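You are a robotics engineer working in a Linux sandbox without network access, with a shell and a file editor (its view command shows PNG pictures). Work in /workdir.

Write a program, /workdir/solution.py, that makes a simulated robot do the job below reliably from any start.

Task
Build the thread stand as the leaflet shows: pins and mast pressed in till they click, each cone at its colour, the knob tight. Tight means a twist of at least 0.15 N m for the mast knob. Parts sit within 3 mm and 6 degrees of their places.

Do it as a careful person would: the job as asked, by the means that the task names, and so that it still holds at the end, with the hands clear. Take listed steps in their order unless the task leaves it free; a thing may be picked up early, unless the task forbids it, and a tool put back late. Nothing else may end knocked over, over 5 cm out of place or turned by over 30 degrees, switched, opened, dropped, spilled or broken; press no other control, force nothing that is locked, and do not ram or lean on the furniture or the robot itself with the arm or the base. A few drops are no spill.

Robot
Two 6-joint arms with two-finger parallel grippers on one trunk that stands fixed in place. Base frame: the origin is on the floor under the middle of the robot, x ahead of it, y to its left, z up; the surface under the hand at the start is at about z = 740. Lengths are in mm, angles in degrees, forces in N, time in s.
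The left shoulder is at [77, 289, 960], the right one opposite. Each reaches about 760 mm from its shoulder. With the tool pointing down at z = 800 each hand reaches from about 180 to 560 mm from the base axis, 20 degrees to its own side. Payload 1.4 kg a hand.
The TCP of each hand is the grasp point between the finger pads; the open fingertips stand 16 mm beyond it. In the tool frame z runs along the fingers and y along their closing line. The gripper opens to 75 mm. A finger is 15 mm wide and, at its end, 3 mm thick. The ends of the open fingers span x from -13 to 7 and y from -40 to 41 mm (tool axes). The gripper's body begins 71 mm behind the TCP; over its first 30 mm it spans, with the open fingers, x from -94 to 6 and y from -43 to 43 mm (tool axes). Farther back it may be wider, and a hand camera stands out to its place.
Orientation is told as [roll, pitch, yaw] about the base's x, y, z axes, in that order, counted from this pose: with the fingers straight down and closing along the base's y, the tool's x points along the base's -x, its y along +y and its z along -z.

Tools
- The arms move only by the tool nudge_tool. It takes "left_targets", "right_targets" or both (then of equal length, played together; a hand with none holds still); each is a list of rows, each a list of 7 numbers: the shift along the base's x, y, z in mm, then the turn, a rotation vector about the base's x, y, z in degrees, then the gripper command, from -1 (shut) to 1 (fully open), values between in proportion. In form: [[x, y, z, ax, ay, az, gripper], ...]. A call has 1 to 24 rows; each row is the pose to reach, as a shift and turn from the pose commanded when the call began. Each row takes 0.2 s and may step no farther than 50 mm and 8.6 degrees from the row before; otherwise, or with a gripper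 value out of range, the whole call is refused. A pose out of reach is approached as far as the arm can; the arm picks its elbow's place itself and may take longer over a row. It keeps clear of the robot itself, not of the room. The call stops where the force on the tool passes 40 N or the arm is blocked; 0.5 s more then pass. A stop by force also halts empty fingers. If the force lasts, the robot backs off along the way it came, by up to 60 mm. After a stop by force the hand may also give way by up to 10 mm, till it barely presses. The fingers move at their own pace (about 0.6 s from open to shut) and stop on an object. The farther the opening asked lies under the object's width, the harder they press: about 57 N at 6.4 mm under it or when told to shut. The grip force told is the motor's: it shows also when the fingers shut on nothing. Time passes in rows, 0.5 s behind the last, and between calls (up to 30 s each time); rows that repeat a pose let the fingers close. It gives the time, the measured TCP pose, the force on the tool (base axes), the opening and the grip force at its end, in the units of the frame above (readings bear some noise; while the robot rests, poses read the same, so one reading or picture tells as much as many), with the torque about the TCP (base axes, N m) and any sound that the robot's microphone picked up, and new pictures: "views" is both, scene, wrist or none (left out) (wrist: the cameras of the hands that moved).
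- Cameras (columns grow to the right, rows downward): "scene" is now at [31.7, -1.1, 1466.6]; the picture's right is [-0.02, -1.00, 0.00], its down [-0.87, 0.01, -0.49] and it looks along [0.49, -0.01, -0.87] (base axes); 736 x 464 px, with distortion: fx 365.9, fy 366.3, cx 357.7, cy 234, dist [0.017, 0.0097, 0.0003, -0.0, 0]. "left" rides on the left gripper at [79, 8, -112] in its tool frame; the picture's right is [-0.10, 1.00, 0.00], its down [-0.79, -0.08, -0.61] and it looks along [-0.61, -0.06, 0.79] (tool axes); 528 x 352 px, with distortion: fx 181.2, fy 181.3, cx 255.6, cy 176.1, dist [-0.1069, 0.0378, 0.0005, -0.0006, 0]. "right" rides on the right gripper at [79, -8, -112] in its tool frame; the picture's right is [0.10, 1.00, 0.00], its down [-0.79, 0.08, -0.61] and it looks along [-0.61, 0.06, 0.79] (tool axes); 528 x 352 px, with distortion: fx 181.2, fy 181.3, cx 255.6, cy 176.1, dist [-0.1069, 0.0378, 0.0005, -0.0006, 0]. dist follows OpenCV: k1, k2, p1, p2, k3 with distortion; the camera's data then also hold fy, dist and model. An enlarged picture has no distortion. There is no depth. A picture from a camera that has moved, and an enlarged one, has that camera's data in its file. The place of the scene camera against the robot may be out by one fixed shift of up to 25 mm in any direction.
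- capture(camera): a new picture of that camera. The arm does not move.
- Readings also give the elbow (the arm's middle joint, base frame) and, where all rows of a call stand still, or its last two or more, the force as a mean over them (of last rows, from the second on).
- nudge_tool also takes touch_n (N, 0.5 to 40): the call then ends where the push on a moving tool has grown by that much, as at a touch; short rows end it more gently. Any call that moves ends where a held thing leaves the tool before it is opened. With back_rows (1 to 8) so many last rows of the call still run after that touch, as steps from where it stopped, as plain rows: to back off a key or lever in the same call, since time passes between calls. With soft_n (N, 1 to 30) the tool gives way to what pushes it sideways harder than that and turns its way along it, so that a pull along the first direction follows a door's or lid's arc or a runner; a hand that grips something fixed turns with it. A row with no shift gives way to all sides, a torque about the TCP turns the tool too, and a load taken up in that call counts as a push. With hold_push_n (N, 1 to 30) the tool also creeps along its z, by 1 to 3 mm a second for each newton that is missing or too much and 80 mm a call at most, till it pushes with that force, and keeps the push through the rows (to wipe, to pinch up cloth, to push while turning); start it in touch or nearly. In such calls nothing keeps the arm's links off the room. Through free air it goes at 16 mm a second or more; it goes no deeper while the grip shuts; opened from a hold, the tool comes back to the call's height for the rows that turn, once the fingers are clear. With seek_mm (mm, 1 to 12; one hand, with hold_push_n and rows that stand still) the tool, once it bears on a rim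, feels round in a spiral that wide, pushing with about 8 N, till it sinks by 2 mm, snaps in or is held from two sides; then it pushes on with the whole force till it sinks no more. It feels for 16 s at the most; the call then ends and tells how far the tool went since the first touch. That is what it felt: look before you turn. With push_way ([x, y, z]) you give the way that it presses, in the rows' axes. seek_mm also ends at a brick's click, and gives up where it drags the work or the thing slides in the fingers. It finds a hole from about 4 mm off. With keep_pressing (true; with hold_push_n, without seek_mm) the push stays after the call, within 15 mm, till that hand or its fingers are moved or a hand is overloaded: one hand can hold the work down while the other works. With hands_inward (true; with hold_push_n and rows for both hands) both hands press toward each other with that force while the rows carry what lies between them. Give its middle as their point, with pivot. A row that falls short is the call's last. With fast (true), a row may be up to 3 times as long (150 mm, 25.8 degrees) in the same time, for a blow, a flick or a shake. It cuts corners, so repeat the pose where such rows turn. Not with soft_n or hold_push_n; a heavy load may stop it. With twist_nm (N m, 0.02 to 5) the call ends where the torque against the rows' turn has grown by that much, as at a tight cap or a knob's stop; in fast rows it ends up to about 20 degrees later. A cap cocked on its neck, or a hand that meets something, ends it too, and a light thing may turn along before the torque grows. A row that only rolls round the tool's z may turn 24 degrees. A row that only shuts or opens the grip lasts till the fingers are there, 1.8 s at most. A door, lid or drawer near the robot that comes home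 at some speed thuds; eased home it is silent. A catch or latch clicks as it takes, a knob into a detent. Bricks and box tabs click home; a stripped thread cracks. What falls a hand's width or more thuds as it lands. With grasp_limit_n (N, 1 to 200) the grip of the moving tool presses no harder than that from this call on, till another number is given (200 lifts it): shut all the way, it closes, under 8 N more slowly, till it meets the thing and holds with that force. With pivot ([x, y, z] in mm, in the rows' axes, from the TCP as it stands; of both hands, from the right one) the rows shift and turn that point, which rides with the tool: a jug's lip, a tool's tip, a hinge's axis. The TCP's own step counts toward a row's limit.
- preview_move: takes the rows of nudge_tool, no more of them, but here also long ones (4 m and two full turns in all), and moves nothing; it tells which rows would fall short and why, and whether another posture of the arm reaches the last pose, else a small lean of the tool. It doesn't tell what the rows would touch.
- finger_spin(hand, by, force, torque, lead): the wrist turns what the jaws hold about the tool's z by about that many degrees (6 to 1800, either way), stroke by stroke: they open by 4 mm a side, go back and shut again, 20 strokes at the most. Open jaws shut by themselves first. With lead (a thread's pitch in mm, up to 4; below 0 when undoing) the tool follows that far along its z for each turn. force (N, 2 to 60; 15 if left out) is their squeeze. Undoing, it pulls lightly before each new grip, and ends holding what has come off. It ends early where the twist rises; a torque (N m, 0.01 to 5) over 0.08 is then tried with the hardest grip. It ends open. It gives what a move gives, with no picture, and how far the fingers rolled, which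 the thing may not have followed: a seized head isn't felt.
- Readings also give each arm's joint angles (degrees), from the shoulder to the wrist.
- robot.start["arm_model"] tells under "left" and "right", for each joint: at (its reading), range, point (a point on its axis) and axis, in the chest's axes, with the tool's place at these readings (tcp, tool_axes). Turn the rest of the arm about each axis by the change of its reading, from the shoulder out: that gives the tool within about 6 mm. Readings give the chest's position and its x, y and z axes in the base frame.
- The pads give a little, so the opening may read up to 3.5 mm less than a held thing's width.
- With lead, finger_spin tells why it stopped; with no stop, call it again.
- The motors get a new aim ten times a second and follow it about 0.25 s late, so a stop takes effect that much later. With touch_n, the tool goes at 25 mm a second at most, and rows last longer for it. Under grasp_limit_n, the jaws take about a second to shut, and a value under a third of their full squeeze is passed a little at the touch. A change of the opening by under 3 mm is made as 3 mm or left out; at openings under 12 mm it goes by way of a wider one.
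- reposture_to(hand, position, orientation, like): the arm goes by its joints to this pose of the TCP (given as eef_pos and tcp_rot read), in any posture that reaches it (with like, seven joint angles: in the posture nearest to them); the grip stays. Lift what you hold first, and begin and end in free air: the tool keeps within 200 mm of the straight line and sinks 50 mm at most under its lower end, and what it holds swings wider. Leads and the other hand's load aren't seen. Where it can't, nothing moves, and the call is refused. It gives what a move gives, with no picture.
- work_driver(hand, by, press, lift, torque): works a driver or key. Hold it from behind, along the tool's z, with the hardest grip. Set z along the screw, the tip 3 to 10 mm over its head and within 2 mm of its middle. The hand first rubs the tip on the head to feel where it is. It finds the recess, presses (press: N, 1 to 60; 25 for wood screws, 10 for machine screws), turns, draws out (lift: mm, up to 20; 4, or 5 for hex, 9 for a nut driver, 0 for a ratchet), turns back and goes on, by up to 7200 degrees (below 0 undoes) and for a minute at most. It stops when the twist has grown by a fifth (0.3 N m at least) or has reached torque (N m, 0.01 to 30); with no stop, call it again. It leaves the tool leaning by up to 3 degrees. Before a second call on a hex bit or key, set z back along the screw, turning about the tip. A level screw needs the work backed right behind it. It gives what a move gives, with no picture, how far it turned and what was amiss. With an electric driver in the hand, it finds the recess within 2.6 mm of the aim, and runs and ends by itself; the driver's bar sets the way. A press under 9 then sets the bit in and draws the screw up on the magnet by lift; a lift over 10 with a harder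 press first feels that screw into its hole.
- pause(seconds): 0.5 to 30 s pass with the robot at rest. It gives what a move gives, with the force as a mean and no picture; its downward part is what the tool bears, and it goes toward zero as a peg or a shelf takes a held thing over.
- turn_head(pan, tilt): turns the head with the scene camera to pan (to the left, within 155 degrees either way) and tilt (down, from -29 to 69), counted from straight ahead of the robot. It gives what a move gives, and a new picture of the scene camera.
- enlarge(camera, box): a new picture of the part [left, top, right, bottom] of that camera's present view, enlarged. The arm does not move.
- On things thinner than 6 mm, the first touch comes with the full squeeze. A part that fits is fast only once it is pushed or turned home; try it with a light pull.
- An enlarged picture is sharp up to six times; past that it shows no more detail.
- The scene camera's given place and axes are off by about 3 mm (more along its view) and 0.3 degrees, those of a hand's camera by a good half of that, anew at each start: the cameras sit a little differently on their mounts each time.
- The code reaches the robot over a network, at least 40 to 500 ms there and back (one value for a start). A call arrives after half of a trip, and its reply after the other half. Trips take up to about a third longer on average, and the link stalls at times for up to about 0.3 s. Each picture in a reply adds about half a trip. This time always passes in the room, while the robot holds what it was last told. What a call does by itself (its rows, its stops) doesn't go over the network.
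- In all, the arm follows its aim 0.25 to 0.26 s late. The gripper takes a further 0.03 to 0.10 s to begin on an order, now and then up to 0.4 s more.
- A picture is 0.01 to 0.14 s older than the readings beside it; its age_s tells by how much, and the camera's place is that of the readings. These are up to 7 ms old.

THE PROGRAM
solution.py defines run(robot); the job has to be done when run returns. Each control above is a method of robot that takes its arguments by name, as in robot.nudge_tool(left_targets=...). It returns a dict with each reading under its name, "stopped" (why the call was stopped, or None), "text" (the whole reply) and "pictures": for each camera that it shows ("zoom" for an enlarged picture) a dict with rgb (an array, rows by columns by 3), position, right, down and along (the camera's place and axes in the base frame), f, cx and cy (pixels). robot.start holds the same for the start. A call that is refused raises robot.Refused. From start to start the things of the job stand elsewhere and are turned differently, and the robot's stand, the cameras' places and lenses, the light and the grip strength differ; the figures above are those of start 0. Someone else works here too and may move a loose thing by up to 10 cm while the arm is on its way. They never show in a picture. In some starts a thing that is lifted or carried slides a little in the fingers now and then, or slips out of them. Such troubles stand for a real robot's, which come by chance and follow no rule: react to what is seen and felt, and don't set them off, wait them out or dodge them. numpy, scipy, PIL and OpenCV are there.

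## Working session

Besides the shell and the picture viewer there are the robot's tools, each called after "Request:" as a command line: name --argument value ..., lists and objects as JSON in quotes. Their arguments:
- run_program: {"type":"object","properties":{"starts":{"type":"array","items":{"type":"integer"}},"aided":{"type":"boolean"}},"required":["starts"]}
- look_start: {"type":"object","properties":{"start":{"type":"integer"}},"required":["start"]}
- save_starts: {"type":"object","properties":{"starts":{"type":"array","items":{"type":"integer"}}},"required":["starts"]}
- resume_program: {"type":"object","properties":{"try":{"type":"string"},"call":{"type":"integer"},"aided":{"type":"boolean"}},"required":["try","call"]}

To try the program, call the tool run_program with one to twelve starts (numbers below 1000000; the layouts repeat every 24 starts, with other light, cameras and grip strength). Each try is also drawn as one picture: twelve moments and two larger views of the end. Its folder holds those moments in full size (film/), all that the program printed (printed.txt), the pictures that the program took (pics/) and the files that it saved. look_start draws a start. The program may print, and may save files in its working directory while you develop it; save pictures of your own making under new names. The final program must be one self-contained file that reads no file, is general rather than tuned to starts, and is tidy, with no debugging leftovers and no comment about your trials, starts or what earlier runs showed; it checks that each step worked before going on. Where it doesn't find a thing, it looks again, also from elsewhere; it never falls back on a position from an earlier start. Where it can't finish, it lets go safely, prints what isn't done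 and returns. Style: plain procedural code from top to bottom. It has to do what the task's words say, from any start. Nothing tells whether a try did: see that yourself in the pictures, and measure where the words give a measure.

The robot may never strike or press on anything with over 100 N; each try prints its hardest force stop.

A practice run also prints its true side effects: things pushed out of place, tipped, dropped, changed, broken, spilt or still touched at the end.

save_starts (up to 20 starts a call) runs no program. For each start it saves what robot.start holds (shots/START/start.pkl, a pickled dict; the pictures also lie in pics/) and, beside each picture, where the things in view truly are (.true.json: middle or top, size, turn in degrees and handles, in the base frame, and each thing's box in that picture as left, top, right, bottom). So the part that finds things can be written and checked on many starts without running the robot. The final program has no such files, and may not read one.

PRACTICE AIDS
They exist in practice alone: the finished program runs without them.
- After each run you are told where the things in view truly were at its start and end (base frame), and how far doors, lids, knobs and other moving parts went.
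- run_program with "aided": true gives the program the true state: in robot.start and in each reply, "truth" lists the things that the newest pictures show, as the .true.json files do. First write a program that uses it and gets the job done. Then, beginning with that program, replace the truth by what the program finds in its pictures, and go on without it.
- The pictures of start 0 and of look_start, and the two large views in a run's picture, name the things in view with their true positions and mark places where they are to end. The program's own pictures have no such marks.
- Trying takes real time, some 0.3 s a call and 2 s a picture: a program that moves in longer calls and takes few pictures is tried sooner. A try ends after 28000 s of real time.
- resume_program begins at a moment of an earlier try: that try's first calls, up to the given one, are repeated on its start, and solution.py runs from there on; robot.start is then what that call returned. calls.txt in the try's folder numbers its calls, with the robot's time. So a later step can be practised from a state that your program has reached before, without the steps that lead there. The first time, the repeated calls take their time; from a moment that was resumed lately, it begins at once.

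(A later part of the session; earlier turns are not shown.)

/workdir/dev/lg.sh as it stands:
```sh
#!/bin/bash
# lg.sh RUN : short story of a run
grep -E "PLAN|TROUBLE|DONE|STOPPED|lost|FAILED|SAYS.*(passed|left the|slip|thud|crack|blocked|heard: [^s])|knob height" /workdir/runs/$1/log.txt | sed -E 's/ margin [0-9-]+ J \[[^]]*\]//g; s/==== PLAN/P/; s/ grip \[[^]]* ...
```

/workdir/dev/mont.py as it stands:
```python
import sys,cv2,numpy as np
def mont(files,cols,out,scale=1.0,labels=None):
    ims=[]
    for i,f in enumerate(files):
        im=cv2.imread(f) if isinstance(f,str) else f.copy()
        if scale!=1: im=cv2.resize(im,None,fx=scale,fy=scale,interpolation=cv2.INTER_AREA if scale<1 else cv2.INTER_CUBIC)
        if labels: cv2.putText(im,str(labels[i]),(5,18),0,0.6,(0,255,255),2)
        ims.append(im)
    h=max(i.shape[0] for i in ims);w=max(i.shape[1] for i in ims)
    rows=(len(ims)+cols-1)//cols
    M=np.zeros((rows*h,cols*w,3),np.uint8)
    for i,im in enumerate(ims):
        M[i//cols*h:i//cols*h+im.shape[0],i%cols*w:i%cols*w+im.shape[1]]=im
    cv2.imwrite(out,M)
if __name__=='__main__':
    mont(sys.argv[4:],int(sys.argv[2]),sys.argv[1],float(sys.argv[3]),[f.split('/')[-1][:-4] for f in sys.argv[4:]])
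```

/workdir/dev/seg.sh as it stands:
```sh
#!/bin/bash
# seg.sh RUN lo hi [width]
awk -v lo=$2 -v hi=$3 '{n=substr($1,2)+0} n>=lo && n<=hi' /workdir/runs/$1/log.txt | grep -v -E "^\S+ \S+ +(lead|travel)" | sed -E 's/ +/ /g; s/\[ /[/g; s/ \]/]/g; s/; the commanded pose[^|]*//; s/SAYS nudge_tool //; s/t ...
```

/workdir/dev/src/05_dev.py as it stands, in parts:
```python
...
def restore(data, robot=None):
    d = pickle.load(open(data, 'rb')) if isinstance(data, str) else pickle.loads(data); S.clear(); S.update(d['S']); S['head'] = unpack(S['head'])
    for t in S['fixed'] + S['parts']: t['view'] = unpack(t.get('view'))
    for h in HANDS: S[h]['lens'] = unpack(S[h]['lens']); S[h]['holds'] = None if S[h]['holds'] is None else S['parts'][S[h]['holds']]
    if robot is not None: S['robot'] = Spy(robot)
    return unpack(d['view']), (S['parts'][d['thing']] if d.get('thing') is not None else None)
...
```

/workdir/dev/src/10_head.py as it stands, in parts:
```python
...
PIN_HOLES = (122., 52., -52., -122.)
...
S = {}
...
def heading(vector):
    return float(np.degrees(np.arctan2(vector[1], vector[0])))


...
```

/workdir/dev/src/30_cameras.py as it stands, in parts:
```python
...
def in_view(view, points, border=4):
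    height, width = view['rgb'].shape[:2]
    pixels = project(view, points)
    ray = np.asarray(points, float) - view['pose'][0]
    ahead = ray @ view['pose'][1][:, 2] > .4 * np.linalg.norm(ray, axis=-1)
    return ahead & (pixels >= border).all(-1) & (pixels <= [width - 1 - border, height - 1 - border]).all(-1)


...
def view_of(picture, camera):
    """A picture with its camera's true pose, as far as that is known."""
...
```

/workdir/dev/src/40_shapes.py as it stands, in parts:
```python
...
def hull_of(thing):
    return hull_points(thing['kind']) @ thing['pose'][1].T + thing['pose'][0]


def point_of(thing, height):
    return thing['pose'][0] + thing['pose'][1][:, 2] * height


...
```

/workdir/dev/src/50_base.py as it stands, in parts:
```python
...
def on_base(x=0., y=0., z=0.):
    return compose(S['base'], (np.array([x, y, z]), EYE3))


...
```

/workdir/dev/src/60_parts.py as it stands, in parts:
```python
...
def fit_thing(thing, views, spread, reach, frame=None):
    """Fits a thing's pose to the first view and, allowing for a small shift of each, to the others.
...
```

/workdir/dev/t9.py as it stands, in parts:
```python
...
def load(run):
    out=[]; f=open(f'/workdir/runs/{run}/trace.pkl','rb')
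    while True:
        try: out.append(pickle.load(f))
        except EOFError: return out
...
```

View /workdir/dev/a.png

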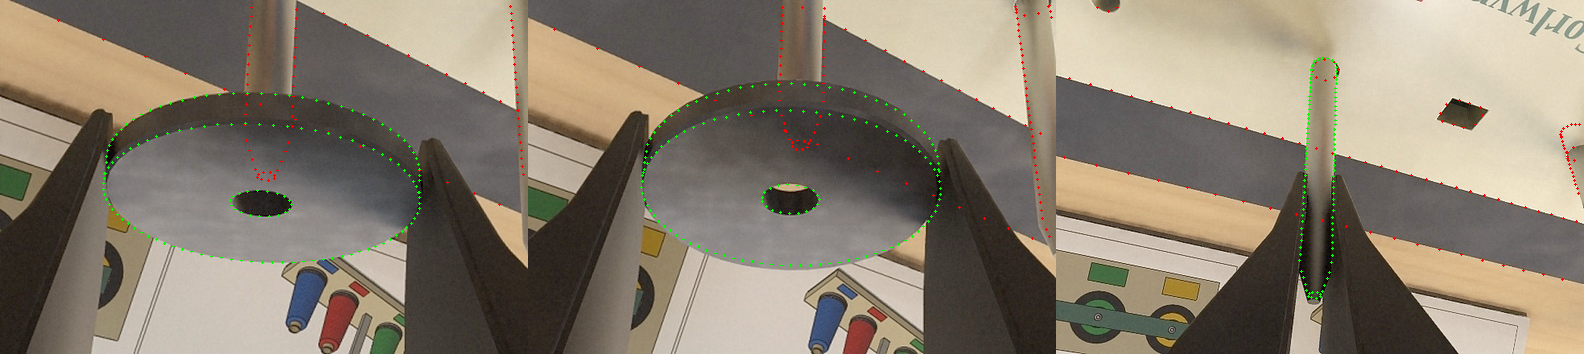

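```bash
cd /workdir/dev; ls /workdir/runs/020_start20/pics | sed -n '200,206p'; cat > g2.py <<'EOF'
from off import *
import json
from PIL import Image
def pictures(run):
    out=[]
    for f in sorted(glob.glob(f'/workdir/runs/{run}/pics/*.json')):
        if 'true' in f: continue
        d=json.load(open(f)); out.append((f,d))
    return out
def full_view(P,v):
    best=[(f,d) for f,d in P if 'position' in d and np.abs(np.array(d['position'])-v['position']).max()<.25 and d.get('f',d.get('fx',0))<200]
    if not best: return None
    f,d=best[0]; rgb=np.array(Image.open(f[:-5]+'.png').convert('RGB'))
    w=view_of(dict(d,rgb=rgb),v['camera']); w['pose']=v['pose']; return w
if __name__=='__main__':
    run=sys.argv[1]; P=pictures(run); print(len(P),P[50])
    for f in sorted(glob.glob(f'/workdir/runs/{run}/*_held.pkl')):
        v,t=restore(f)
        if t['kind']!='disc': continue
        w=full_view(P,v)
        if w is None: print('none'); continue
        o=[]
        for y in PIN_HOLES:
            p=dict(kind='pin',pose=on_base(0,y,-12))
            if not in_view(w,hull_of(p)).all(): continue
            S['parts']=[x for x in S['parts'] if x['kind']!='pin']
            pose,share=fit_thing(p,[w],(.01,.01,.01,2,2,.1),2.,frame=(on_base(0,y,-4)[0],S['base'][1]))
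            o.append(f"{y:.0f}: top {((point_of(dict(p,pose=pose),82)-on_base(0,y,70)[0])@S['base'][1])[:2]} {share:.2f} az {heading(p['pose'][0]-w['pose'][0]):.0f}")
        print(f[-13:-9],v['camera'],' | '.join(o))
EOF
python3 g2.py 020_start20 | cut -c1-330
```

```text
296_zoom.png
297_zoom.json
297_zoom.png
303_zoom.json
303_zoom.png
304_zoom.json
304_zoom.png
159 ('/workdir/runs/020_start20/pics/132_zoom.json', {'position': [37.6, -4.3, 1472.3], 'right': [-0.0513, -0.9987, 0.0], 'down': [-0.8367, 0.043, -0.5459], 'along': [0.5452, -0.028, -0.8378], 'f': 1984.8, 'cx': 327.6, 'cy': 284.4, 'age_s': 0.039})
0255 right 122: top [0.1 0.4] 0.89 az 71 | 52: top [-0.1  0.1] 0.89 az 66 | -52: top [ 0.8 -0.2] 0.95 az 53 | -122: top [1.6 0.7] 0.97 az 34
0258 right 122: top [-0.2  0. ] 0.85 az 71 | 52: top [-0.4 -0. ] 0.87 az 66 | -52: top [ 0.6 -0.4] 0.95 az 53 | -122: top [0.1 0.2] 0.94 az 34
0265 right 122: top [-0.2  0. ] 0.90 az 71 | 52: top [-0.   0.4] 0.91 az 66 | -52: top [ 1.  -0.4] 0.98 az 52 | -122: top [ 0.1 -0. ] 0.86 az 34
0271 right 122: top [-0.   0.4] 0.85 az 72 | 52: top [0.2 0.3] 0.89 az 68 | -52: top [ 0.7 -0.8] 0.96 az 54 | -122: top [0.5 0.2] 0.93 az 35
0295 right 122: top [-0.   0.4] 0.89 az 72 | 52: top [0.1 0.1] 0.86 az 68 | -52: top [ 1.4 -0.2] 0.95 az 55 | -122: top [ 1.3 -0.4] 0.86 az 35
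0298 right 122: top [0.1 0.3] 0.90 az 73 | 52: top [0.3 0.3] 0.96 az 68 | -52: top [ 0.9 -0.4] 0.93 az 55 | -122: top [0.5 0.3] 1.00 az 34
0319 left -52: top [ 1.4 -0.3] 0.91 az -48 | -122: top [2.9 0.9] 0.78 az -62
0322 left -52: top [1.1 1. ] 0.92 az -48 | -122: top [2.9 1.7] 0.73 az -62
0344 left 122: top [-0.1 -0.3] 0.89 az -39 | 52: top [ 0.  -0.7] 0.95 az -64 | -52: top [-0.1  0. ] 1.00 az -75 | -122: top [0. 0.] 1.00 az -79
0347 left 122: top [-0.2 -0.2] 0.95 az -37 | 52: top [-0.1 -0.3] 1.00 az -64 | -52: top [0.1 0. ] 1.00 az -76 | -122: top [0. 0.] 0.00 az -79
```

```bash
cd /workdir/runs; /workdir/dev/lg.sh 020_start8 150 | grep -v -E "DONE|FAILED" | tail -n +9; echo; /workdir/dev/lg.sh 020_start19 150 | grep -v -E "DONE|FAILED" | grep -v -E "P (disc|holder)"; echo; /workdir/dev/lg.sh 020_start7 150 | grep -v -E "DONE|FAILED|P (pin|disc)" ; echo;  /workdir/dev/lg.sh 020_start4 150 | grep -v -E "DONE|FAILED|P (pin|disc)"
```

```text
[291 415s] P holder left 8.31 from [-99. -17. -18.] up to [ 0. 122. 5.] last tilt 30 > tilt 30
[320 462s] P holder right 8.08 from [-176. -193. -18.] up to [ 0. 52. 5.] last tilt 30 > tilt 30
[326 474s] TROUBLE the holder is not between the fingers
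[331 481s] P holder right 8.16 from [-235. -32. -18.] up to [ 0. 52. 5.] last tilt 30 > tilt 30
[360 524s] P holder right 9.75 from [-176. -259. -18.] up to [ -0. -52. 5.] last tilt 38 > tilt 38
[393 572s] P holder right 25.04 from [-257. -286. -16.] LYING to [-188. 229. -4.] VIA tilt 17 > tilt 8
[426 622s] P holder right 12.72 from [-165. 213. -5.] LYING to [ -0. -52. 5.] last tilt 53 > tilt 45
[439 644s] stopped in row 7 (right hand): the held thing left the tool; the commanded pose is now the measured one | heard: thud
[439 646s] TROUBLE the right hand was stopped on its way: stopped in row 7 (right hand): the held thing left the tool; the commanded pose is now the m
[445 657s] P holder right 13.02 from [-132. 208. -5.] LYING to [ -0. -52. 5.] last tilt 53 > tilt 45
[490 720s] TROUBLE the holder does not go into its place
[507 746s] P holder right 13.03 from [-133. 208. -5.] LYING to [ -0. -52. 5.] last tilt 53 > tilt 45
[548 800s] TROUBLE the holder does not go into its place
[565 825s] P holder right 12.95 from [-128. 209. -5.] LYING to [ -0. -52. 5.] last tilt 53 > tilt 45
[609 887s] TROUBLE the holder does not go into its place
[626 912s] P holder right 12.94 from [-128. 210. -5.] LYING to [ -0. -52. 5.] last tilt 53 > tilt 45
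[677 994s] TROUBLE the holder does not go into its place
[692 1016s] P holder right 12.96 from [-127. 209. -5.] LYING to [ -0. -52. 5.] last tilt 53 > tilt 45
[754 1112s] P holder right 13.96 from [-23. -71. 13.] LYING to [ -0. -122. 5.] last tilt 53 > tilt 45
[792 1159s] P red right 8.07 from [-24. 240. -18.] up to [ -0. -52. 5.] last tilt 45 > tilt 45
[819 1206s] P green left 7.47 from [ 61. 325. -18.] up to [ 0. 52. 5.] last tilt 37 > tilt 38
[832 1227s] stopped in row 7 (left hand): the held thing left the tool; the commanded pose is now the measured one | heard: thud
[832 1230s] TROUBLE the left hand was stopped on its way: stopped in row 7 (left hand): the held thing left the tool; the commanded pose is now the me
[838 1238s] P yellow left 7.11 from [-24. 325. -18.] up to [ 0. 122. 5.] last tilt 30 > tilt 30
[868 1282s] P blue right 13.29 from [ 76. 247. -18.] up to [ -0. -122. 5.] last tilt 60 > tilt 60
[943 1383s] STOPPED a cone is not to be found ['cones', 'mast', 'guide bar', 'knob', 'last check']

[40 57s] P pin right 7.19 from [ 56. -213. -18.] up to [ -0. 122. -12.] last tilt 37 > tilt 38
[67 97s] P pin right 6.93 from [ 56. -258. -18.] up to [ -0. 52. -12.] last tilt 30 > tilt 30
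[112 173s] P pin right 6.84 from [ 56. -303. -18.] up to [ 0. -52. -12.] last tilt 30 > tilt 30
[154 242s] stopped in row 3 (right hand): the force on the tool passed its limit at 42 N (the readings are from after the stop); the commanded pose is
[171 262s] stopped in row 2 (right hand): the force on the tool passed its limit at 44 N (the readings are from after the stop); the commanded pose is
[189 284s] stopped in row 2 (right hand): the force on the tool passed its limit at 44 N (the readings are from after the stop); the commanded pose is
[191 287s] TROUBLE the pin does not go into its place
[206 305s] P pin right 6.82 from [ 57. -302. -19.] up to [ 0. -52. -12.] last tilt 30 > tilt 30
[240 363s] P pin right 6.72 from [ 57. -348. -18.] up to [ 0. -122. -12.] last tilt 30 > tilt 30
[500 742s] P red right 7.96 from [-16. 219. -18.] up to [ 0. -52. 5.] last tilt 45 > tilt 45
[528 790s] P yellow left 7.17 from [-25. 326. -18.] up to [ -0. 122. 5.] last tilt 38 > tilt 38
[554 830s] P blue right 15.22 from [ 61. 258. -18.] up to [ 0. -122. 5.] last tilt 60 > tilt 60
[713 1104s] STOPPED a cone is not in its place ['cones', 'mast', 'guide bar', 'knob', 'last check']

[292 409s] P holder left 8.65 from [-125. 36. -18.] up to [ 1. 122. 5.] last tilt 30 > tilt 30
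[320 451s] P holder left 9.03 from [-232. -141. -18.] up to [ 0. 52. 5.] last tilt 38 > tilt 38
[347 494s] P holder right 9.59 from [-265. -209. -29.] up to [ -0. -52. 5.] last tilt 38 > tilt 38
[385 544s] P holder right 22.33 from [ -26. -397. -16.] LYING to [-202. 205. -4.] VIA tilt 37 > tilt 37
[423 603s] P holder left 11.07 from [-200. 200. -4.] LYING to [ -1. -122. 5.] last tilt 38 > tilt 60
[426 608s] TROUBLE the holder is not where it was
[437 625s] P holder left 11.07 from [-201. 200. -4.] LYING to [ -1. -122. 5.] last tilt 38 > tilt 60
[440 630s] TROUBLE the holder is not where it was
[451 648s] P holder left 11.07 from [-200. 200. -4.] LYING to [ -1. -122. 5.] last tilt 38 > tilt 60
[454 652s] TROUBLE the holder is not where it was
[465 670s] P holder left 11.07 from [-201. 199. -4.] LYING to [ -1. -122. 5.] last tilt 38 > tilt 60
[499 715s] P red left 8.35 from [-31. 260. -18.] up to [ -0. -52. 5.] last tilt 53 > tilt 52
[525 756s] P green left 7.64 from [ 87. 346. -18.] up to [ 0. 52. 5.] last tilt 38 > tilt 38
[566 814s] P yellow left 7.22 from [-11. 347. -18.] up to [ 1. 122. 5.] last tilt 38 > tilt 38
[593 853s] P blue left 15.71 from [ 79. 243. -18.] up to [ -1. -122. 5.] last tilt 60 > tilt 60
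[621 896s] P mast right 8.03 from [-192. -309. -18.] up to [ 0. 0. -12.] last tilt 45 > tilt 45
[653 938s] stopped in row 3 (right hand): the force on the tool passed its limit at 41 N (the readings are from after the stop); the commanded pose is
[680 970s] P bar right 24.14 from [-170. 11. -10.] up to [ 0. 0. 148.] last tilt 31 > tilt 31
[708 1006s] P knob right 10.57 from [-135. -243. -18.] up to [ 0. 0. 162.] last tilt 45 > tilt 45
[1029 1532s] knob height [0. 0.9 0.9] 0.93 0.64
[1029 1532s] knob height [-0. 0.9 0.9] 0.93 0.64
[1029 1532s] knob height [-0. 0.9 1. ] 0.93 0.63
[1029 1532s] knob height [-0. 0.5 4.8] 0.17 0.25
[1039 1548s] stopped in row 11 (right hand): the held thing left the tool; the commanded pose is now the measured one | stops so far: 1, the hardest a
[1050 1570s] knob height [0.1 0.9 0.9] 0.93 0.63
[1050 1570s] knob height [0. 0.9 1. ] 0.93 0.63
[1050 1570s] knob height [-0. 0.9 1. ] 0.93 0.63
[1050 1570s] knob height [ 0. -0.1 7.3] 0.1 0.24
[1055 1570s] STOPPED a bar is no longer in its place ['last check']

[292 377s] P holder left 8.68 from [-231. -81. -18.] up to [ 1. 122. 5.] last tilt 30 > tilt 30
[299 393s] TROUBLE the holder is not between the fingers
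[305 404s] P holder left 9.09 from [-216. -23. -18.] up to [ 1. 122. 5.] last tilt 23 > tilt 23
[332 444s] P holder right 8.66 from [-193. -199. -18.] up to [ 0. 52. 5.] last tilt 30 > tilt 30
[359 482s] P holder right 9.29 from [-133. -345. -18.] up to [ -0. -52. 5.] last tilt 22 > tilt 23
[385 520s] P holder right 10.0 from [-251. -395. -16.] LYING to [ -1. -122. 5.] last tilt 38 > tilt 60
[416 559s] P red left 8.19 from [-17. 209. -18.] up to [ -0. -52. 5.] last tilt 45 > tilt 45
[444 604s] P green left 7.55 from [ 58. 351. -18.] up to [ 0. 52. 5.] last tilt 38 > tilt 38
[474 647s] P yellow left 7.12 from [ -7. 362. -18.] up to [ 1. 122. 5.] last tilt 30 > tilt 30
[500 686s] P blue left 37.3 from [139. 275. -5.] LYING to [-170. -178. 6.] VIA tilt 59 > tilt 55
[528 730s] P blue right 9.11 from [-162. -173. 6.] LYING to [ -1. -122. 5.] last tilt 35 > tilt 60
[557 770s] P mast right 7.37 from [-191. -310. -18.] up to [ 0. 0. -12.] last tilt 30 > tilt 30
[593 815s] P bar right 13.62 from [-170. 11. -10.] up to [ 0. 0. 148.] last tilt 50 > tilt 50
[638 867s] P knob right 9.55 from [ -58. -217. -18.] up to [ 0. 0. 162.] last tilt 37 > tilt 38
[775 1100s] knob height [0.1 0.1 2.9] 0.92 0.59
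[775 1100s] knob height [0. 0.2 2.9] 0.92 0.6
[775 1100s] knob height [-0. 0.2 3. ] 0.92 0.6
[775 1100s] knob height [-0.1 0.2 3.1] 0.92 0.61
[851 1252s] knob height [0. 0.4 0.5] 0.93 0.64
[851 1252s] knob height [-0. 0.4 0.6] 0.93 0.64
[851 1252s] knob height [-0.1 0.4 0.6] 0.93 0.64
[851 1252s] knob height [-0.1 0. 1.8] 0.85 0.42
[896 1323s] stopped in row 13 (right hand): the held thing left the tool; the commanded pose is now the measured one | 
[928 1374s] knob height [0. 0.7 0.1] 0.94 0.65
[928 1374s] knob height [-0. 0.7 0.2] 0.94 0.66
[928 1374s] knob height [-0.1 0.7 0.2] 0.94 0.66
[928 1374s] knob height [ 0. -0.3 7.3] 0.16 0.21
[959 1425s] stopped in row 11 (right hand): the held thing left the tool; the commanded pose is now the measured one | 
[984 1464s] knob height [0. 0.8 0.1] 0.93 0.64
[984 1464s] knob height [-0. 0.9 0.2] 0.94 0.65
[984 1464s] knob height [-0.1 0.8 0.2] 0.94 0.64
[984 1464s] knob height [ 0. -0.2 6.8] 0.14 0.19
[984 1464s] STOPPED the knob does not come tight ['knob', 'last check']
```

```bash
cd /workdir/runs; /workdir/dev/seg.sh 020_start37 832 850 150 | grep -v -E "locate|settle"; echo; grep -E "stroke|tighten" 020_start4/log.txt | sed -E 's/ right at \[[^]]*\]//; s/ +/ /g; s/F \[[^]]*\] //' | cut -c1-130 | awk 'NR<=3 || (NR>=9 && NR<=44)'; echo; grep -E "stroke|tighten" 020_start7/log.txt | sed -E 's/ right at \[[^]]*\]//; s/ +/ /g; s/F \[[^]]*\] //' | cut -c1-130 | tail -22;  grep -E "inspect bar|take bar|held bar|found bar" 020_start{7,37,4}/log.txt | cut -c1-140
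```

```text
[832 1303s] stopped in row 4: TOUCH| stops so far: 1, the hardest at 43 N
[832 1304s] say dip [-1. 1.6 -0.3] [-1.0, 1.3, 0.1]
[833 1304s] None | stops so far: 1, the hardest at 43 N
[834 1305s] None | stops so far: 1, the hardest at 43 N
[836 1306s] held knob [-0.3 -0. 0.1 -0.2 0.6 0.1] 0.6 w 23.8
[837 1306s] None | stops so far: 1, the hardest at 43 N
[838 1308s] None | stops so far: 1, the hardest at 43 N
[839 1309s] None | stops so far: 1, the hardest at 43 N
[839 1310s] say dip [-0.4 0.4 4.] [-3.5, 1.3, 1.8]
[840 1310s] None | stops so far: 1, the hardest at 43 N
[840 1312s] lowered miss [0.8 -0.4 -0.2 1.3 0.5 -0.1] F [-0.9, -0.1, -1.0] w 23.8 g 17.8
[842 1312s] None | stops so far: 1, the hardest at 43 N
[843 1313s] None | stops so far: 1, the hardest at 43 N
[844 1314s] None | stops so far: 1, the hardest at 43 N
[846 1319s] say inspect knob 0.44 0.71 [0.5 1. 0. -0.1 -0. -0.]
[846 1319s] found knob 0.0
[846 1319s] found knob 0.0
[847 1319s] None | stops so far: 1, the hardest at 43 N
[849 1325s] found knob 0.0
[850 1325s] None | stops so far: 1, the hardest at 43 N

[702 949s] stroke 5.2 miss [ 1.2 1.6 2.9 -0.6 -0.6 0.9] T [-0.13, 0.1, 0.05] w 23.7 g 16.7
[708 963s] stroke 4.9 miss [-0.5 2.4 -0.5 0.3 -0.5 1.2] T [-0.09, 0.11, 0.07] w 24.4 g 16.6
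[713 975s] stroke 4.6 miss [-0.4 2.6 -0.2 0.4 -0.6 1.3] T [-0.18, 0.08, 0.08] w 23.8 g 16.7
[752 1058s] stroke 2.8 miss [-1.5 2.3 -1.1 0.5 -0.1 1.5] T [-0.13, 0.1, 0.08] w 23.8 g 16.6
[758 1072s] stroke 2.5 miss [-1.3 3. -3.8 0.9 -0.8 1.3] T [-0.15, 0.11, 0.05] w 24.4 g 16.5
[786 1123s] stroke 2.8 miss [-1.3 3. -0.6 0. 0.5 0.7] T [-0.01, 0.06, 0.06] w 24.1 g 16.8
[796 1141s] stroke 2.5 miss [-1.4 2.5 -1.8 0.5 0. 1.3] T [-0.13, 0.07, 0.06] w 24.4 g 16.4
[802 1155s] stroke 2.2 miss [-0.4 1.4 -1.4 0.3 -0.6 1. ] T [-0.12, 0.09, 0.06] w 23.9 g 16.5
[810 1170s] stroke 1.9 miss [-0.6 2. -0.5 0.6 -0.6 1.2] T [-0.14, 0.06, 0.06] w 24.4 g 16.6
[817 1185s] stroke 1.6 miss [ 0.7 2.1 1.1 -0.1 -0.4 1.4] T [-0.12, -0.01, 0.05] w 23.7 g 17.1
[822 1197s] stroke 1.3 miss [-0.3 2.4 0.7 0.1 -0.7 1.1] T [-0.11, 0.07, 0.09] w 24.1 g 16.9
[827 1210s] stroke 1.0 miss [-0.2 2. 0.5 0.1 -0.4 1.5] T [-0.15, 0.09, 0.07] w 23.8 g 16.6
[832 1222s] stroke 0.7 miss [ 0. 1.4 0.5 0.7 -1.1 1.3] T [-0.15, 0.09, 0.02] w 24.1 g 16.7
[862 1275s] stroke 0.2 miss [ 0. 2.1 0.3 -0.5 0.3 0.6] T [0.03, 0.02, 0.05] w 23.9 g 16.1
[872 1293s] stroke -0.1 miss [ 0.1 0.8 0.2 -0.3 -0.6 0.7] T [0.0, -0.04, -0.07] w 23.9 g 17.3
[881 1306s] tighten 0.1 miss [ 0.4 1.5 -0. 0.3 -0.9 1.8] T [-0.07, 0.08, 0.34] w 23.7 g 26.1
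[882 1307s] tighten 0.1 miss [ 0.7 1.5 -0.4 0.3 -1.3 2.2] T [-0.06, 0.03, 0.35] w 23.7 g 26.9
[883 1308s] tighten 0.1 miss [ 0.6 1.4 -0.3 0. -1. 2.3] T [-0.05, 0.01, 0.32] w 23.8 g 27.1
[884 1309s] tighten 0.1 miss [-0.1 0.9 -0.2 -0.5 -0.7 1.9] T [-0.05, 0.01, 0.28] w 24.1 g 28.9
[885 1310s] tighten 0.1 miss [-1.1 0.2 -0.3 -0.5 0.1 1.4] T [-0.01, -0.03, 0.21] w 23.9 g 27.5
[886 1312s] tighten 0.1 miss [-2.2 -0.8 -0.6 -0.5 0.3 1.1] T [-0.01, 0.06, 0.13] w 23.4 g 26.7
[887 1312s] tighten 0.1 miss [-2.7 -0.6 -0.4 -1. 0.2 1.6] T [0.01, 0.02, 0.2] w 23.7 g 27.9
[888 1314s] tighten 0.1 miss [-1.8 0.1 -0.5 -1. 0.2 1.8] T [0.0, 0.02, 0.28] w 23.7 g 27.8
[896 1327s] stroke -0.3 miss [-11.6 -4.7 -7.2 -1.7 3.1 0.6] T [0.09, -0.08, 0.01] w 0.0 g 14.6
[940 1400s] stroke -0.1 miss [ 1.1 1.4 0.7 0.2 -1.2 1.4] T [-0.06, 0.03, 0.08] w 23.8 g 16.6
[946 1410s] tighten 0.1 miss [ 0.1 1.8 -1.6 0.7 -0.7 1.4] T [-0.01, 0.04, 0.15] w 24.1 g 25.9
[947 1411s] tighten 0.1 miss [-0.4 1.1 -1.8 0.7 -0.6 1.6] T [0.0, 0.0, 0.2] w 23.7 g 27.0
[948 1412s] tighten 0.1 miss [-0.3 0.8 -1.7 0.1 -1. 1.9] T [0.04, 0.06, 0.39] w 23.7 g 27.3
[949 1413s] tighten 0.1 miss [-0.9 -0.1 -1.8 0.1 -0.4 2. ] T [0.04, 0.02, 0.32] w 23.7 g 27.9
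[950 1414s] tighten 0.1 miss [-1.9 -0.9 -2.2 0.2 0.2 1.5] T [0.01, -0.02, 0.14] w 23.4 g 27.1
[951 1415s] tighten 0.1 miss [-3.4 -1.2 -2.2 0.1 0.4 1.3] T [0.04, 0.06, 0.15] w 23.0 g 27.1
[952 1416s] tighten 0.1 miss [-4. -1.5 -2.2 -0.2 0.4 1.7] T [0.08, 0.0, 0.25] w 22.8 g 27.1
[953 1418s] tighten 0.1 miss [-5.8 -2. -2.3 0.3 1.3 0.5] T [-0.04, 0.02, -0.03] w 21.8 g 26.8
[959 1428s] stroke -0.3 miss [-11.5 -3.3 -7.5 -1.5 2.7 -2.1] T [0.0, -0.01, 0.05] w 0.1 g 0.7

[889 1296s] stroke 2.2 miss [-1.1 1.1 0.3 0.1 -0.2 1.2] T [-0.16, -0.01, 0.05] w 23.7 g 18.3
[894 1305s] stroke 2.0 miss [-0.6 0. 0.4 -0.1 -0. 0.9] T [-0.11, 0.0, 0.07] w 23.7 g 18.6
[899 1314s] stroke 1.8 miss [-1. 0.5 0.4 0. 0.1 1. ] T [-0.17, 0.02, 0.05] w 23.7 g 18.6
[904 1324s] stroke 1.7 miss [-0.8 -0.3 0.5 -0.3 0.2 1.3] T [-0.17, 0.0, 0.06] w 23.7 g 18.5
[909 1333s] stroke 1.5 miss [-0.3 -0.3 -0.1 0.3 -0.3 1.1] T [-0.15, 0.03, 0.09] w 23.7 g 19.2
[920 1350s] stroke 1.3 miss [-1. 1.6 0.3 -0.2 0. 0.8] T [-0.16, 0.08, 0.03] w 23.7 g 18.4
[926 1360s] stroke 1.2 miss [-2. 1.4 -0.6 -0.1 0.1 1.2] T [-0.11, 0.04, 0.07] w 23.7 g 18.5
[933 1372s] stroke 1.0 miss [ 0. 1.7 2.5 -0.3 -0.5 1.1] T [-0.14, 0.09, 0.05] w 23.7 g 18.2
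[942 1386s] stroke 0.8 miss [-1.2 1.3 0. 0.2 -0.1 1.4] T [-0.2, 0.08, 0.03] w 23.7 g 19.0
[947 1395s] stroke 0.7 miss [-0.2 -0.2 -0.2 0.1 -0.4 1.3] T [-0.16, 0.0, 0.05] w 23.7 g 18.0
[959 1413s] stroke 0.5 miss [-2.5 2.3 -0. -1.1 0.8 1.4] T [0.05, 0.0, 0.08] w 23.9 g 17.0
[965 1424s] stroke 0.3 miss [-0.3 -0.2 0.5 0.1 0. 0.7] T [-0.12, -0.02, 0.05] w 23.9 g 17.9
[972 1436s] stroke 0.2 miss [-1.3 -0.2 -0.9 0.2 -0.3 0.9] T [-0.13, 0.02, 0.07] w 23.7 g 17.8
[984 1454s] stroke -0.0 miss [-2.9 2. 0.9 -1.3 0.3 1.5] T [-0.03, 0.05, 0.05] w 23.9 g 18.2
[991 1466s] stroke -0.2 miss [ 0.3 0. -0.7 0.1 -0.3 0.7] T [-0.12, 0.02, 0.07] w 24.2 g 18.3
[997 1476s] stroke -0.3 miss [-1.4 0.5 -0.4 -0.1 0.5 0.9] T [0.02, 0.0, 0.08] w 24.2 g 18.8
[1003 1487s] stroke -0.5 miss [-1.7 0.6 -3. 0.4 0.1 1.6] T [-0.19, 0.1, 0.1] w 24.2 g 18.3
[1010 1498s] stroke -0.7 miss [-1.2 1.6 -0.5 0.2 0.1 1.1] T [-0.16, 0.04, 0.1] w 24.4 g 19.2
[1015 1509s] stroke -0.8 miss [-3.1 0.4 -0.3 -0.1 0.4 1.4] T [-0.02, 0.0, 0.19] w 23.7 g 19.4
[1039 1552s] stroke 0.7 miss [-0.2 -0.1 10.1 -1. -1.7 0.2] T [0.03, -0.05, 0.0] w 1.6 g 0.6
[1044 1560s] tighten 0.1 miss [-0.3 2.2 -2.8 0. -0.6 2.3] T [-0.06, -0.02, 0.35] w 23.7 g 27.1
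[1045 1561s] tighten 0.1 miss [ 0.2 1.6 -2.8 -0. -0.4 3. ] T [-0.09, -0.07, 0.41] w 23.7 g 27.5
020_start7/log.txt:[9 8s] found bar 0.74 [-170.   11.  -10.] [-0. -0.  1.]
020_start7/log.txt:[680 970s] say inspect bar 0.97 0.99 [ 0.7  0.2 -0.   0.  -0.   0. ]
020_start7/log.txt:[684 979s] take bar [0.1 0.4 0.5 0.2 0.  0.1] 0.9 0
020_start7/log.txt:[693 991s] held bar [-2.1 -0.8 -0.3 -0.3 -0.   0.6] 1.0 w 18.6
020_start7/log.txt:[696 993s] held bar [-0.2 -0.5  0.4 -0.2 -0.1  0.1] 0.99 w 18.6
020_start7/log.txt:[706 1006s] say inspect bar 1.07 0.99 [-0.4 -0.2 -0.  -0.1 -0.   1.3]
020_start7/log.txt:[1055 1570s] say inspect bar 0.08 0.2 [-0.3  1.1 -0.  -0.  -0.   0.2]
020_start7/log.txt:[1055 1570s] found bar 0.0
020_start37/log.txt:[9 9s] found bar 0.92 [-170.   10.  -10.] [-0.  0.  1.]
020_start37/log.txt:[762 1200s] say inspect bar 0.83 0.9 [ 0.6  0.7 -0.  -0.   0.1  0. ]
020_start37/log.txt:[766 1208s] take bar [-0.4 -0.3  0.6 -0.6  0.3 -0.2] 0.92 0
020_start37/log.txt:[775 1219s] held bar [ 0.3 -0.4 -2.1 -0.1  0.4 -0.1] 0.95 w 17.3
020_start37/log.txt:[778 1220s] held bar [-0.7  0.1  0.9  0.2 -0.1 -0.2] 0.95 w 17.3
020_start37/log.txt:[790 1236s] say inspect bar 1.0 0.97 [-0.3  1.4  0.   0.   0.   0.4]
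020_start4/log.txt:[9 8s] found bar 0.84 [-170.   11.  -10.] [0. 0. 1.]
020_start4/log.txt:[593 815s] say inspect bar 0.91 0.99 [ 0.5  0.1 -0.  -0.   0.  -0. ]
020_start4/log.txt:[597 823s] take bar [ 0.   0.3  0.2  0.1 -0.1  0.1] 0.99 0
020_start4/log.txt:[606 834s] held bar [-1.6  0.6  0.2  0.3 -0.2  0.2] 0.78 w 17.4
020_start4/log.txt:[609 836s] held bar [-0.3 -0.5  0.6  0.1 -0.1  0.2] 0.85 w 17.4
020_start4/log.txt:[620 847s] held bar [-0.5  0.3  0.7 -0.2  0.1 -0.1] 0.85 w 17.4
020_start4/log.txt:[636 867s] say inspect bar 1.08 1.0 [-0.4 -0.3  0.  -0.  -0.   0.2]
```

```bash
cd /workdir/runs; ls 020_start7/*inspect.jpg | tail -7 | tr '\n' ' '; python3 ../dev/mont.py /workdir/dev/a.png 3 0.8 020_start7/0706_inspect.jpg 020_start7/1055_inspect.jpg 020_start37/0790_inspect.jpg 020_start37/0846_inspect.jpg $(ls 020_start7/*_put.jpg | tail -2) && echo ok; /workdir/dev/seg.sh 020_start7 1015 1025 150 ; /workdir/dev/seg.sh 020_start4 758 775 150
```

```text
020_start7/0708_inspect.jpg 020_start7/0737_inspect.jpg 020_start7/1051_inspect.jpg 020_start7/1052_inspect.jpg 020_start7/1053_inspect.jpg 020_start7/1054_inspect.jpg 020_start7/1055_inspect.jpg ok
[1015 1505s] None | stops so far: 1, the hardest at 41 N
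[1015 1509s] stroke -0.8 miss [-3.1 0.4 -0.3 -0.1 0.4 1.4] F [-4.6, -3.0, 1.3] w 23.7 g 19.4
[1016 1509s] None | stops so far: 1, the hardest at 41 N
[1017 1511s] None | stops so far: 1, the hardest at 41 N
[1018 1514s] locate [0.1 0.1 -0.2 -0. -0.1 -0.1] 0.52 67 
[1019 1514s] None | stops so far: 1, the hardest at 41 N
[1020 1515s] None | stops so far: 1, the hardest at 41 N
[1021 1516s] None | stops so far: 1, the hardest at 41 N
[1022 1517s] None | stops so far: 1, the hardest at 41 N
[1023 1519s] None | stops so far: 1, the hardest at 41 N
[1023 1520s] settle 5 [1.1 -0.6 0.] 0.78 [0.3 -1.4 -0.4]
[1024 1520s] None | stops so far: 1, the hardest at 41 N
[1024 1522s] shut miss [-2.9 -6.3 -6.6 -1.9 2.2 -0.5] F [-0.1, -3.7, 3.9] w 0.0 g 26.0
[1025 1522s] None | stops so far: 1, the hardest at 41 N
[758 1072s] stroke 2.5 miss [-1.3 3. -3.8 0.9 -0.8 1.3] F [-0.2, -2.2, -0.1] w 24.4 g 16.5
[761 1077s] locate [-0.2 0.1 0.1 -0.1 -0.1 -0.1] 0.77 83 
[769 1088s] settle 8 [0.7 -1.5 0.] -0.82 [-1.1 -0.1 -0.4]
[770 1091s] shut miss [0.2 -1.3 1.4 0.8 -0.1 0.3] F [-5.1, -1.0, -1.1] w 0.0 g 32.4
[775 1100s] say knob height [0.1 0.1 2.9] 0.92 0.59
[775 1100s] say knob height [0. 0.2 2.9] 0.92 0.6
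[775 1100s] say knob height [-0. 0.2 3.] 0.92 0.6
[775 1100s] say knob height [-0.1 0.2 3.1] 0.92 0.61
```

View /workdir/dev/a.png

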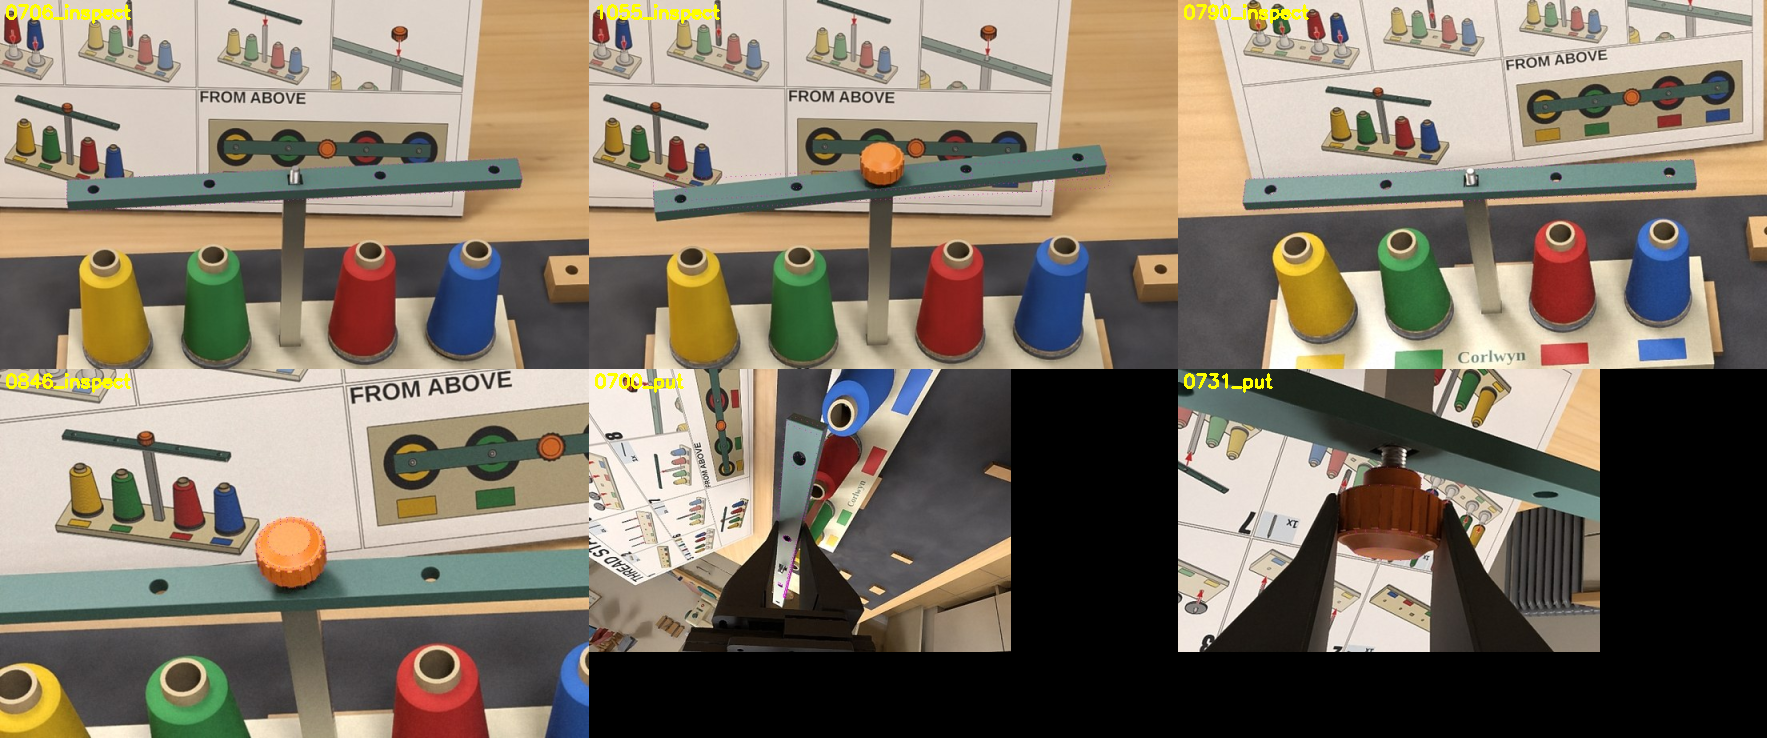

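```bash
cd /workdir/dev; sed -i 's/grep -v -E "^\\S+ \\S+ +(lead|travel)"/grep -v -E "^\\S+ \\S+ +(lead|travel)|None \\| stops so far"/; s/s\/ +\/ \/g;/s\/ +\/ \/g; s\/stops so far.*\/\/;/' seg.sh; ./seg.sh 020_start19 118 157 130 | grep -v locate; echo; ./seg.sh 020_start19 222 236 130 | grep -v locate; echo; ./seg.sh 020_start7 640 676 130 | grep -v -E "locate"
```

```text
[121 188s] settle 4 [-0.6 0.8 0.] -0.18 [-0.4 0.2 -0.1]
[122 189s] shut miss [0.6 -0.6 0.3 0.4 -0.4 0.1] F [4.2, 0.2, 0.2] w 6.9 g 50.6
[127 195s] held pin [-3. 0.9 0.4 -0.1 -2.5 0.1] 0.9 w 6.9
[130 197s] held pin [-0.7 -0.4 0.4 0.2 -0.8 -0.1] 0.96 w 6.9
[133 202s] settle 3 [-0.1 -0.4 0.] -0.19 [-0.1 0.6 -0.2]
[134 202s] stopped in row 4: TOUCH| 
[134 203s] say dip [2.1 0.9 2.] [-1.0, -1.1, 2.1]
[135 203s] stopped in row 3: TOUCH| 
[135 205s] entered miss [0.7 0.2 9.9 -0.2 -0.2 0.] F [-0.7, 0.8, 3.0] w 6.9 g 50.2
[136 205s] None | the tool went since the first touch: [-0.1, 0.2, -0.1]
[136 222s] sought miss [0.5 -2.2 7.9 0.6 -2.4 -0.2] F [-1.5, 0.3, 12.5] w 6.9 g 51.0
[140 225s] held pin [1.5 0. 0.6 -0.1 1. 0.] 0.94 w 6.9
[143 229s] settle 3 [-0.9 -0.4 0.] -0.45 [-0.1 0. -0.1]
[144 231s] say dip [1.7 1.6 3.5] [-3.2, -0.8, 4.2]
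[145 232s] entered miss [2.9 1.2 7.9 -0. 0.5 0.1] F [-3.2, -1.1, 7.4] w 6.9 g 50.7
[146 233s] press 2 miss [1.6 1.1 7.5 0.2 -0.5 0.3] F [-1.1, -0.2, 12.5] w 6.9 g 51.3
[147 235s] press 8 miss [0.7 1.2 6.3 0.1 -0.7 0.4] F [-1.6, -1.0, 16.4] w 6.9 g 51.1
[148 236s] press 14 miss [0. 0.8 5.4 0.1 -0.8 0.3] F [-2.5, -1.7, 21.0] w 6.9 g 51.0
[149 237s] press 20 miss [-2.4 -0.1 3.2 0.2 -0.6 0.3] F [-2.7, -0.7, 23.4] w 6.9 g 50.9
[150 238s] press 26 miss [-4.7 -0.5 -0.3 -0. 0.1 0.4] F [-2.1, -1.3, 25.4] w 6.9 g 51.0
[151 240s] press 32 miss [-6.2 -1.1 -3.9 -0.2 0.6 0.3] F [-2.8, -1.7, 28.0] w 6.9 g 51.0
[152 241s] press 38 miss [-6.6 -1. -4.7 -0.3 0.8 0.4] F [-1.4, 0.3, 34.5] w 6.9 g 51.2
[153 242s] press 44 miss [-7. -1.7 -6.2 -0.4 1.1 0.3] F [-5.1, -1.6, 38.7] w 6.9 g 51.0
[154 242s] stopped in row 3: the force on the tool passed its limit at 42 N (the readings are from after the stop)| 
[154 243s] press 50 miss [0.6 0.8 5.9 0.2 -0.9 0.3] F [-2.2, -1.0, 15.2] w 6.9 g 51.2
[155 244s] press eased miss [0.5 0.5 3.7 0. -0.5 0.3] F [-6.2, -2.0, 26.2] w 6.9 g 50.8

[222 328s] held pin [-3.3 0.2 0.4 0.1 -2.9 -0.] 0.91 w 6.9
[225 330s] held pin [0.2 0.1 -0.1 0.1 -0.4 -0.] 0.98 w 6.9
[227 333s] settle 2 [-0.7 -0.1 0.] -0.03 [-0.2 0.6 -0.1]
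[228 333s] stopped in row 4: TOUCH| 
[228 335s] say dip [-0.4 -0.9 2.2] [-1.9, 0.2, 2.5]
[229 335s] stopped in row 3: TOUCH| 
[229 336s] entered miss [0.3 1.2 9.7 -0. -0.2 0.3] F [-3.5, -1.5, -0.8] w 6.9 g 50.8
[230 336s] stopped in row 3: it sank and bears again, or is held from two sides| the tool went since the first touch: [3.3, 1.1, -
[230 350s] sought miss [4. 1.1 2.2 0.1 -0.2 0.1] F [-1.4, 0.5, 4.9] w 6.9 g 51.1
[231 351s] press 2 miss [3.1 0.1 1.9 0.3 -0.8 0.] F [0.9, 0.9, 6.8] w 6.9 g 51.2
[232 352s] press 8 miss [2.3 -0.1 -1.4 0.4 -0.9 0.1] F [-1.2, 0.8, 5.4] w 6.9 g 51.3
[233 352s] None | heard: snap | 
[233 353s] press 14 miss [0.9 0.8 -3.5 0.3 -0.7 0.2] F [0.7, 0.3, 9.4] w 6.9 g 51.0
[233 353s] press 20 miss [0.9 0.8 -3.5 0.3 -0.7 0.2] F [0.7, 0.3, 9.4] w 6.9 g 51.0
[234 355s] press eased miss [2.1 2.3 -1.4 0.3 -0.8 0.2] F [0.0, -0.2, 0.6] w 6.9 g 50.9

[640 923s] settle 3 [-0. -0. 0.] -0.31 [-0. 0.4 -0.2]
[641 924s] say dip [-0.3 -0.1 2.1] [-3.7, -2.2, -0.7]
[642 924s] stopped in row 3: TOUCH| 
[643 926s] stopped in row 3: TOUCH| 
[643 927s] entered miss [2.2 0.2 7.1 -0.2 -0.8 0.2] F [-1.8, 0.0, 1.5] w 13.3 g 49.5
[644 929s] press 2 miss [2.1 -0.6 5.4 -0.2 -0.7 0.1] F [-0.5, -0.8, 9.1] w 13.3 g 50.3
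[645 930s] press 8 miss [2.8 -0.6 3.7 -0.1 -1.1 -0.] F [-1.3, -0.6, 12.3] w 13.3 g 49.9
[646 931s] press 14 miss [2.5 -1.4 1.4 -0.3 -1. 0.] F [-2.0, 0.8, 16.2] w 13.3 g 49.9
[647 932s] press 20 miss [1. -2.4 -1.6 -0.5 -0.9 -0.] F [-1.6, -1.1, 19.8] w 13.3 g 50.3
[648 933s] press 26 miss [-0.1 -3.6 -3.8 -0.5 -0.8 -0.1] F [-1.2, 1.0, 22.4] w 13.3 g 49.9
[649 934s] press 32 miss [-0.2 -3.8 -9.7 -1. 0. -0.] F [-0.6, 0.7, 23.5] w 13.3 g 50.0
[650 936s] press 38 miss [-1.6 -3.5 -11.3 -1. 0. 0.1] F [1.8, 0.8, 27.7] w 13.3 g 49.9
[651 937s] press 44 miss [-1.1 -3.9 -13.4 -1.2 0.1 0.1] F [1.4, 0.8, 33.6] w 13.3 g 50.2
[652 938s] press 50 miss [-1.8 -4.2 -14.8 -1.2 0.2 -0.] F [0.8, 1.2, 36.1] w 13.3 g 50.2
[653 938s] stopped in row 3: the force on the tool passed its limit at 41 N (the readings are from after the stop)| 
[653 939s] press 56 miss [6.5 -1.4 1.4 0. -2.8 -0.5] F [-4.6, -1.3, 11.7] w 13.3 g 50.5
[654 940s] press eased miss [9.6 0.3 2.3 -0.3 -2.8 -0.6] F [1.0, -0.9, 10.5] w 13.3 g 49.5
[658 943s] held mast [7.3 0.4 -8.2 -0.1 5. 0.2] 0.95 w 13.3
[663 950s] settle 5 [0.2 -0.4 0.] -0.37 [0. 0. 0.]
[664 951s] say dip [1.2 0.3 4.4] [-1.1, -1.1, 0.6]
[665 952s] entered miss [1.2 1.1 1.1 -0.4 0.7 -0.1] F [-1.1, -0.1, 0.6] w 13.3 g 50.3
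[666 954s] press 2 miss [-0.8 -0.7 -3.5 0.1 0.1 -0.3] F [1.9, 1.5, 1.9] w 13.3 g 49.5
[667 955s] press 8 miss [-1.6 -0.5 -5. 0.1 0.1 -0.1] F [1.4, 0.8, 4.9] w 13.3 g 50.5
[668 956s] press 14 miss [-2.1 -1.6 -6.7 0.1 0.3 -0.1] F [0.7, 1.5, 10.3] w 13.3 g 49.9
[669 957s] press 20 miss [-4.1 -1.6 -9.4 -0.1 0.7 0.1] F [-0.9, -1.4, 13.0] w 13.3 g 49.6
[670 957s] None | heard: snap | 
[670 958s] press 26 miss [-4.7 -1.2 -11.5 -0.2 0.7 0.3] F [0.6, -0.1, 16.0] w 13.3 g 49.6
[670 958s] press 32 miss [-4.7 -1.2 -11.5 -0.2 0.7 0.3] F [0.6, -0.1, 16.0] w 13.3 g 49.6
[671 960s] press eased miss [-1.2 1.2 -4.2 0.1 0.1 0.2] F [2.6, 1.3, -5.6] w 13.3 g 49.7
```

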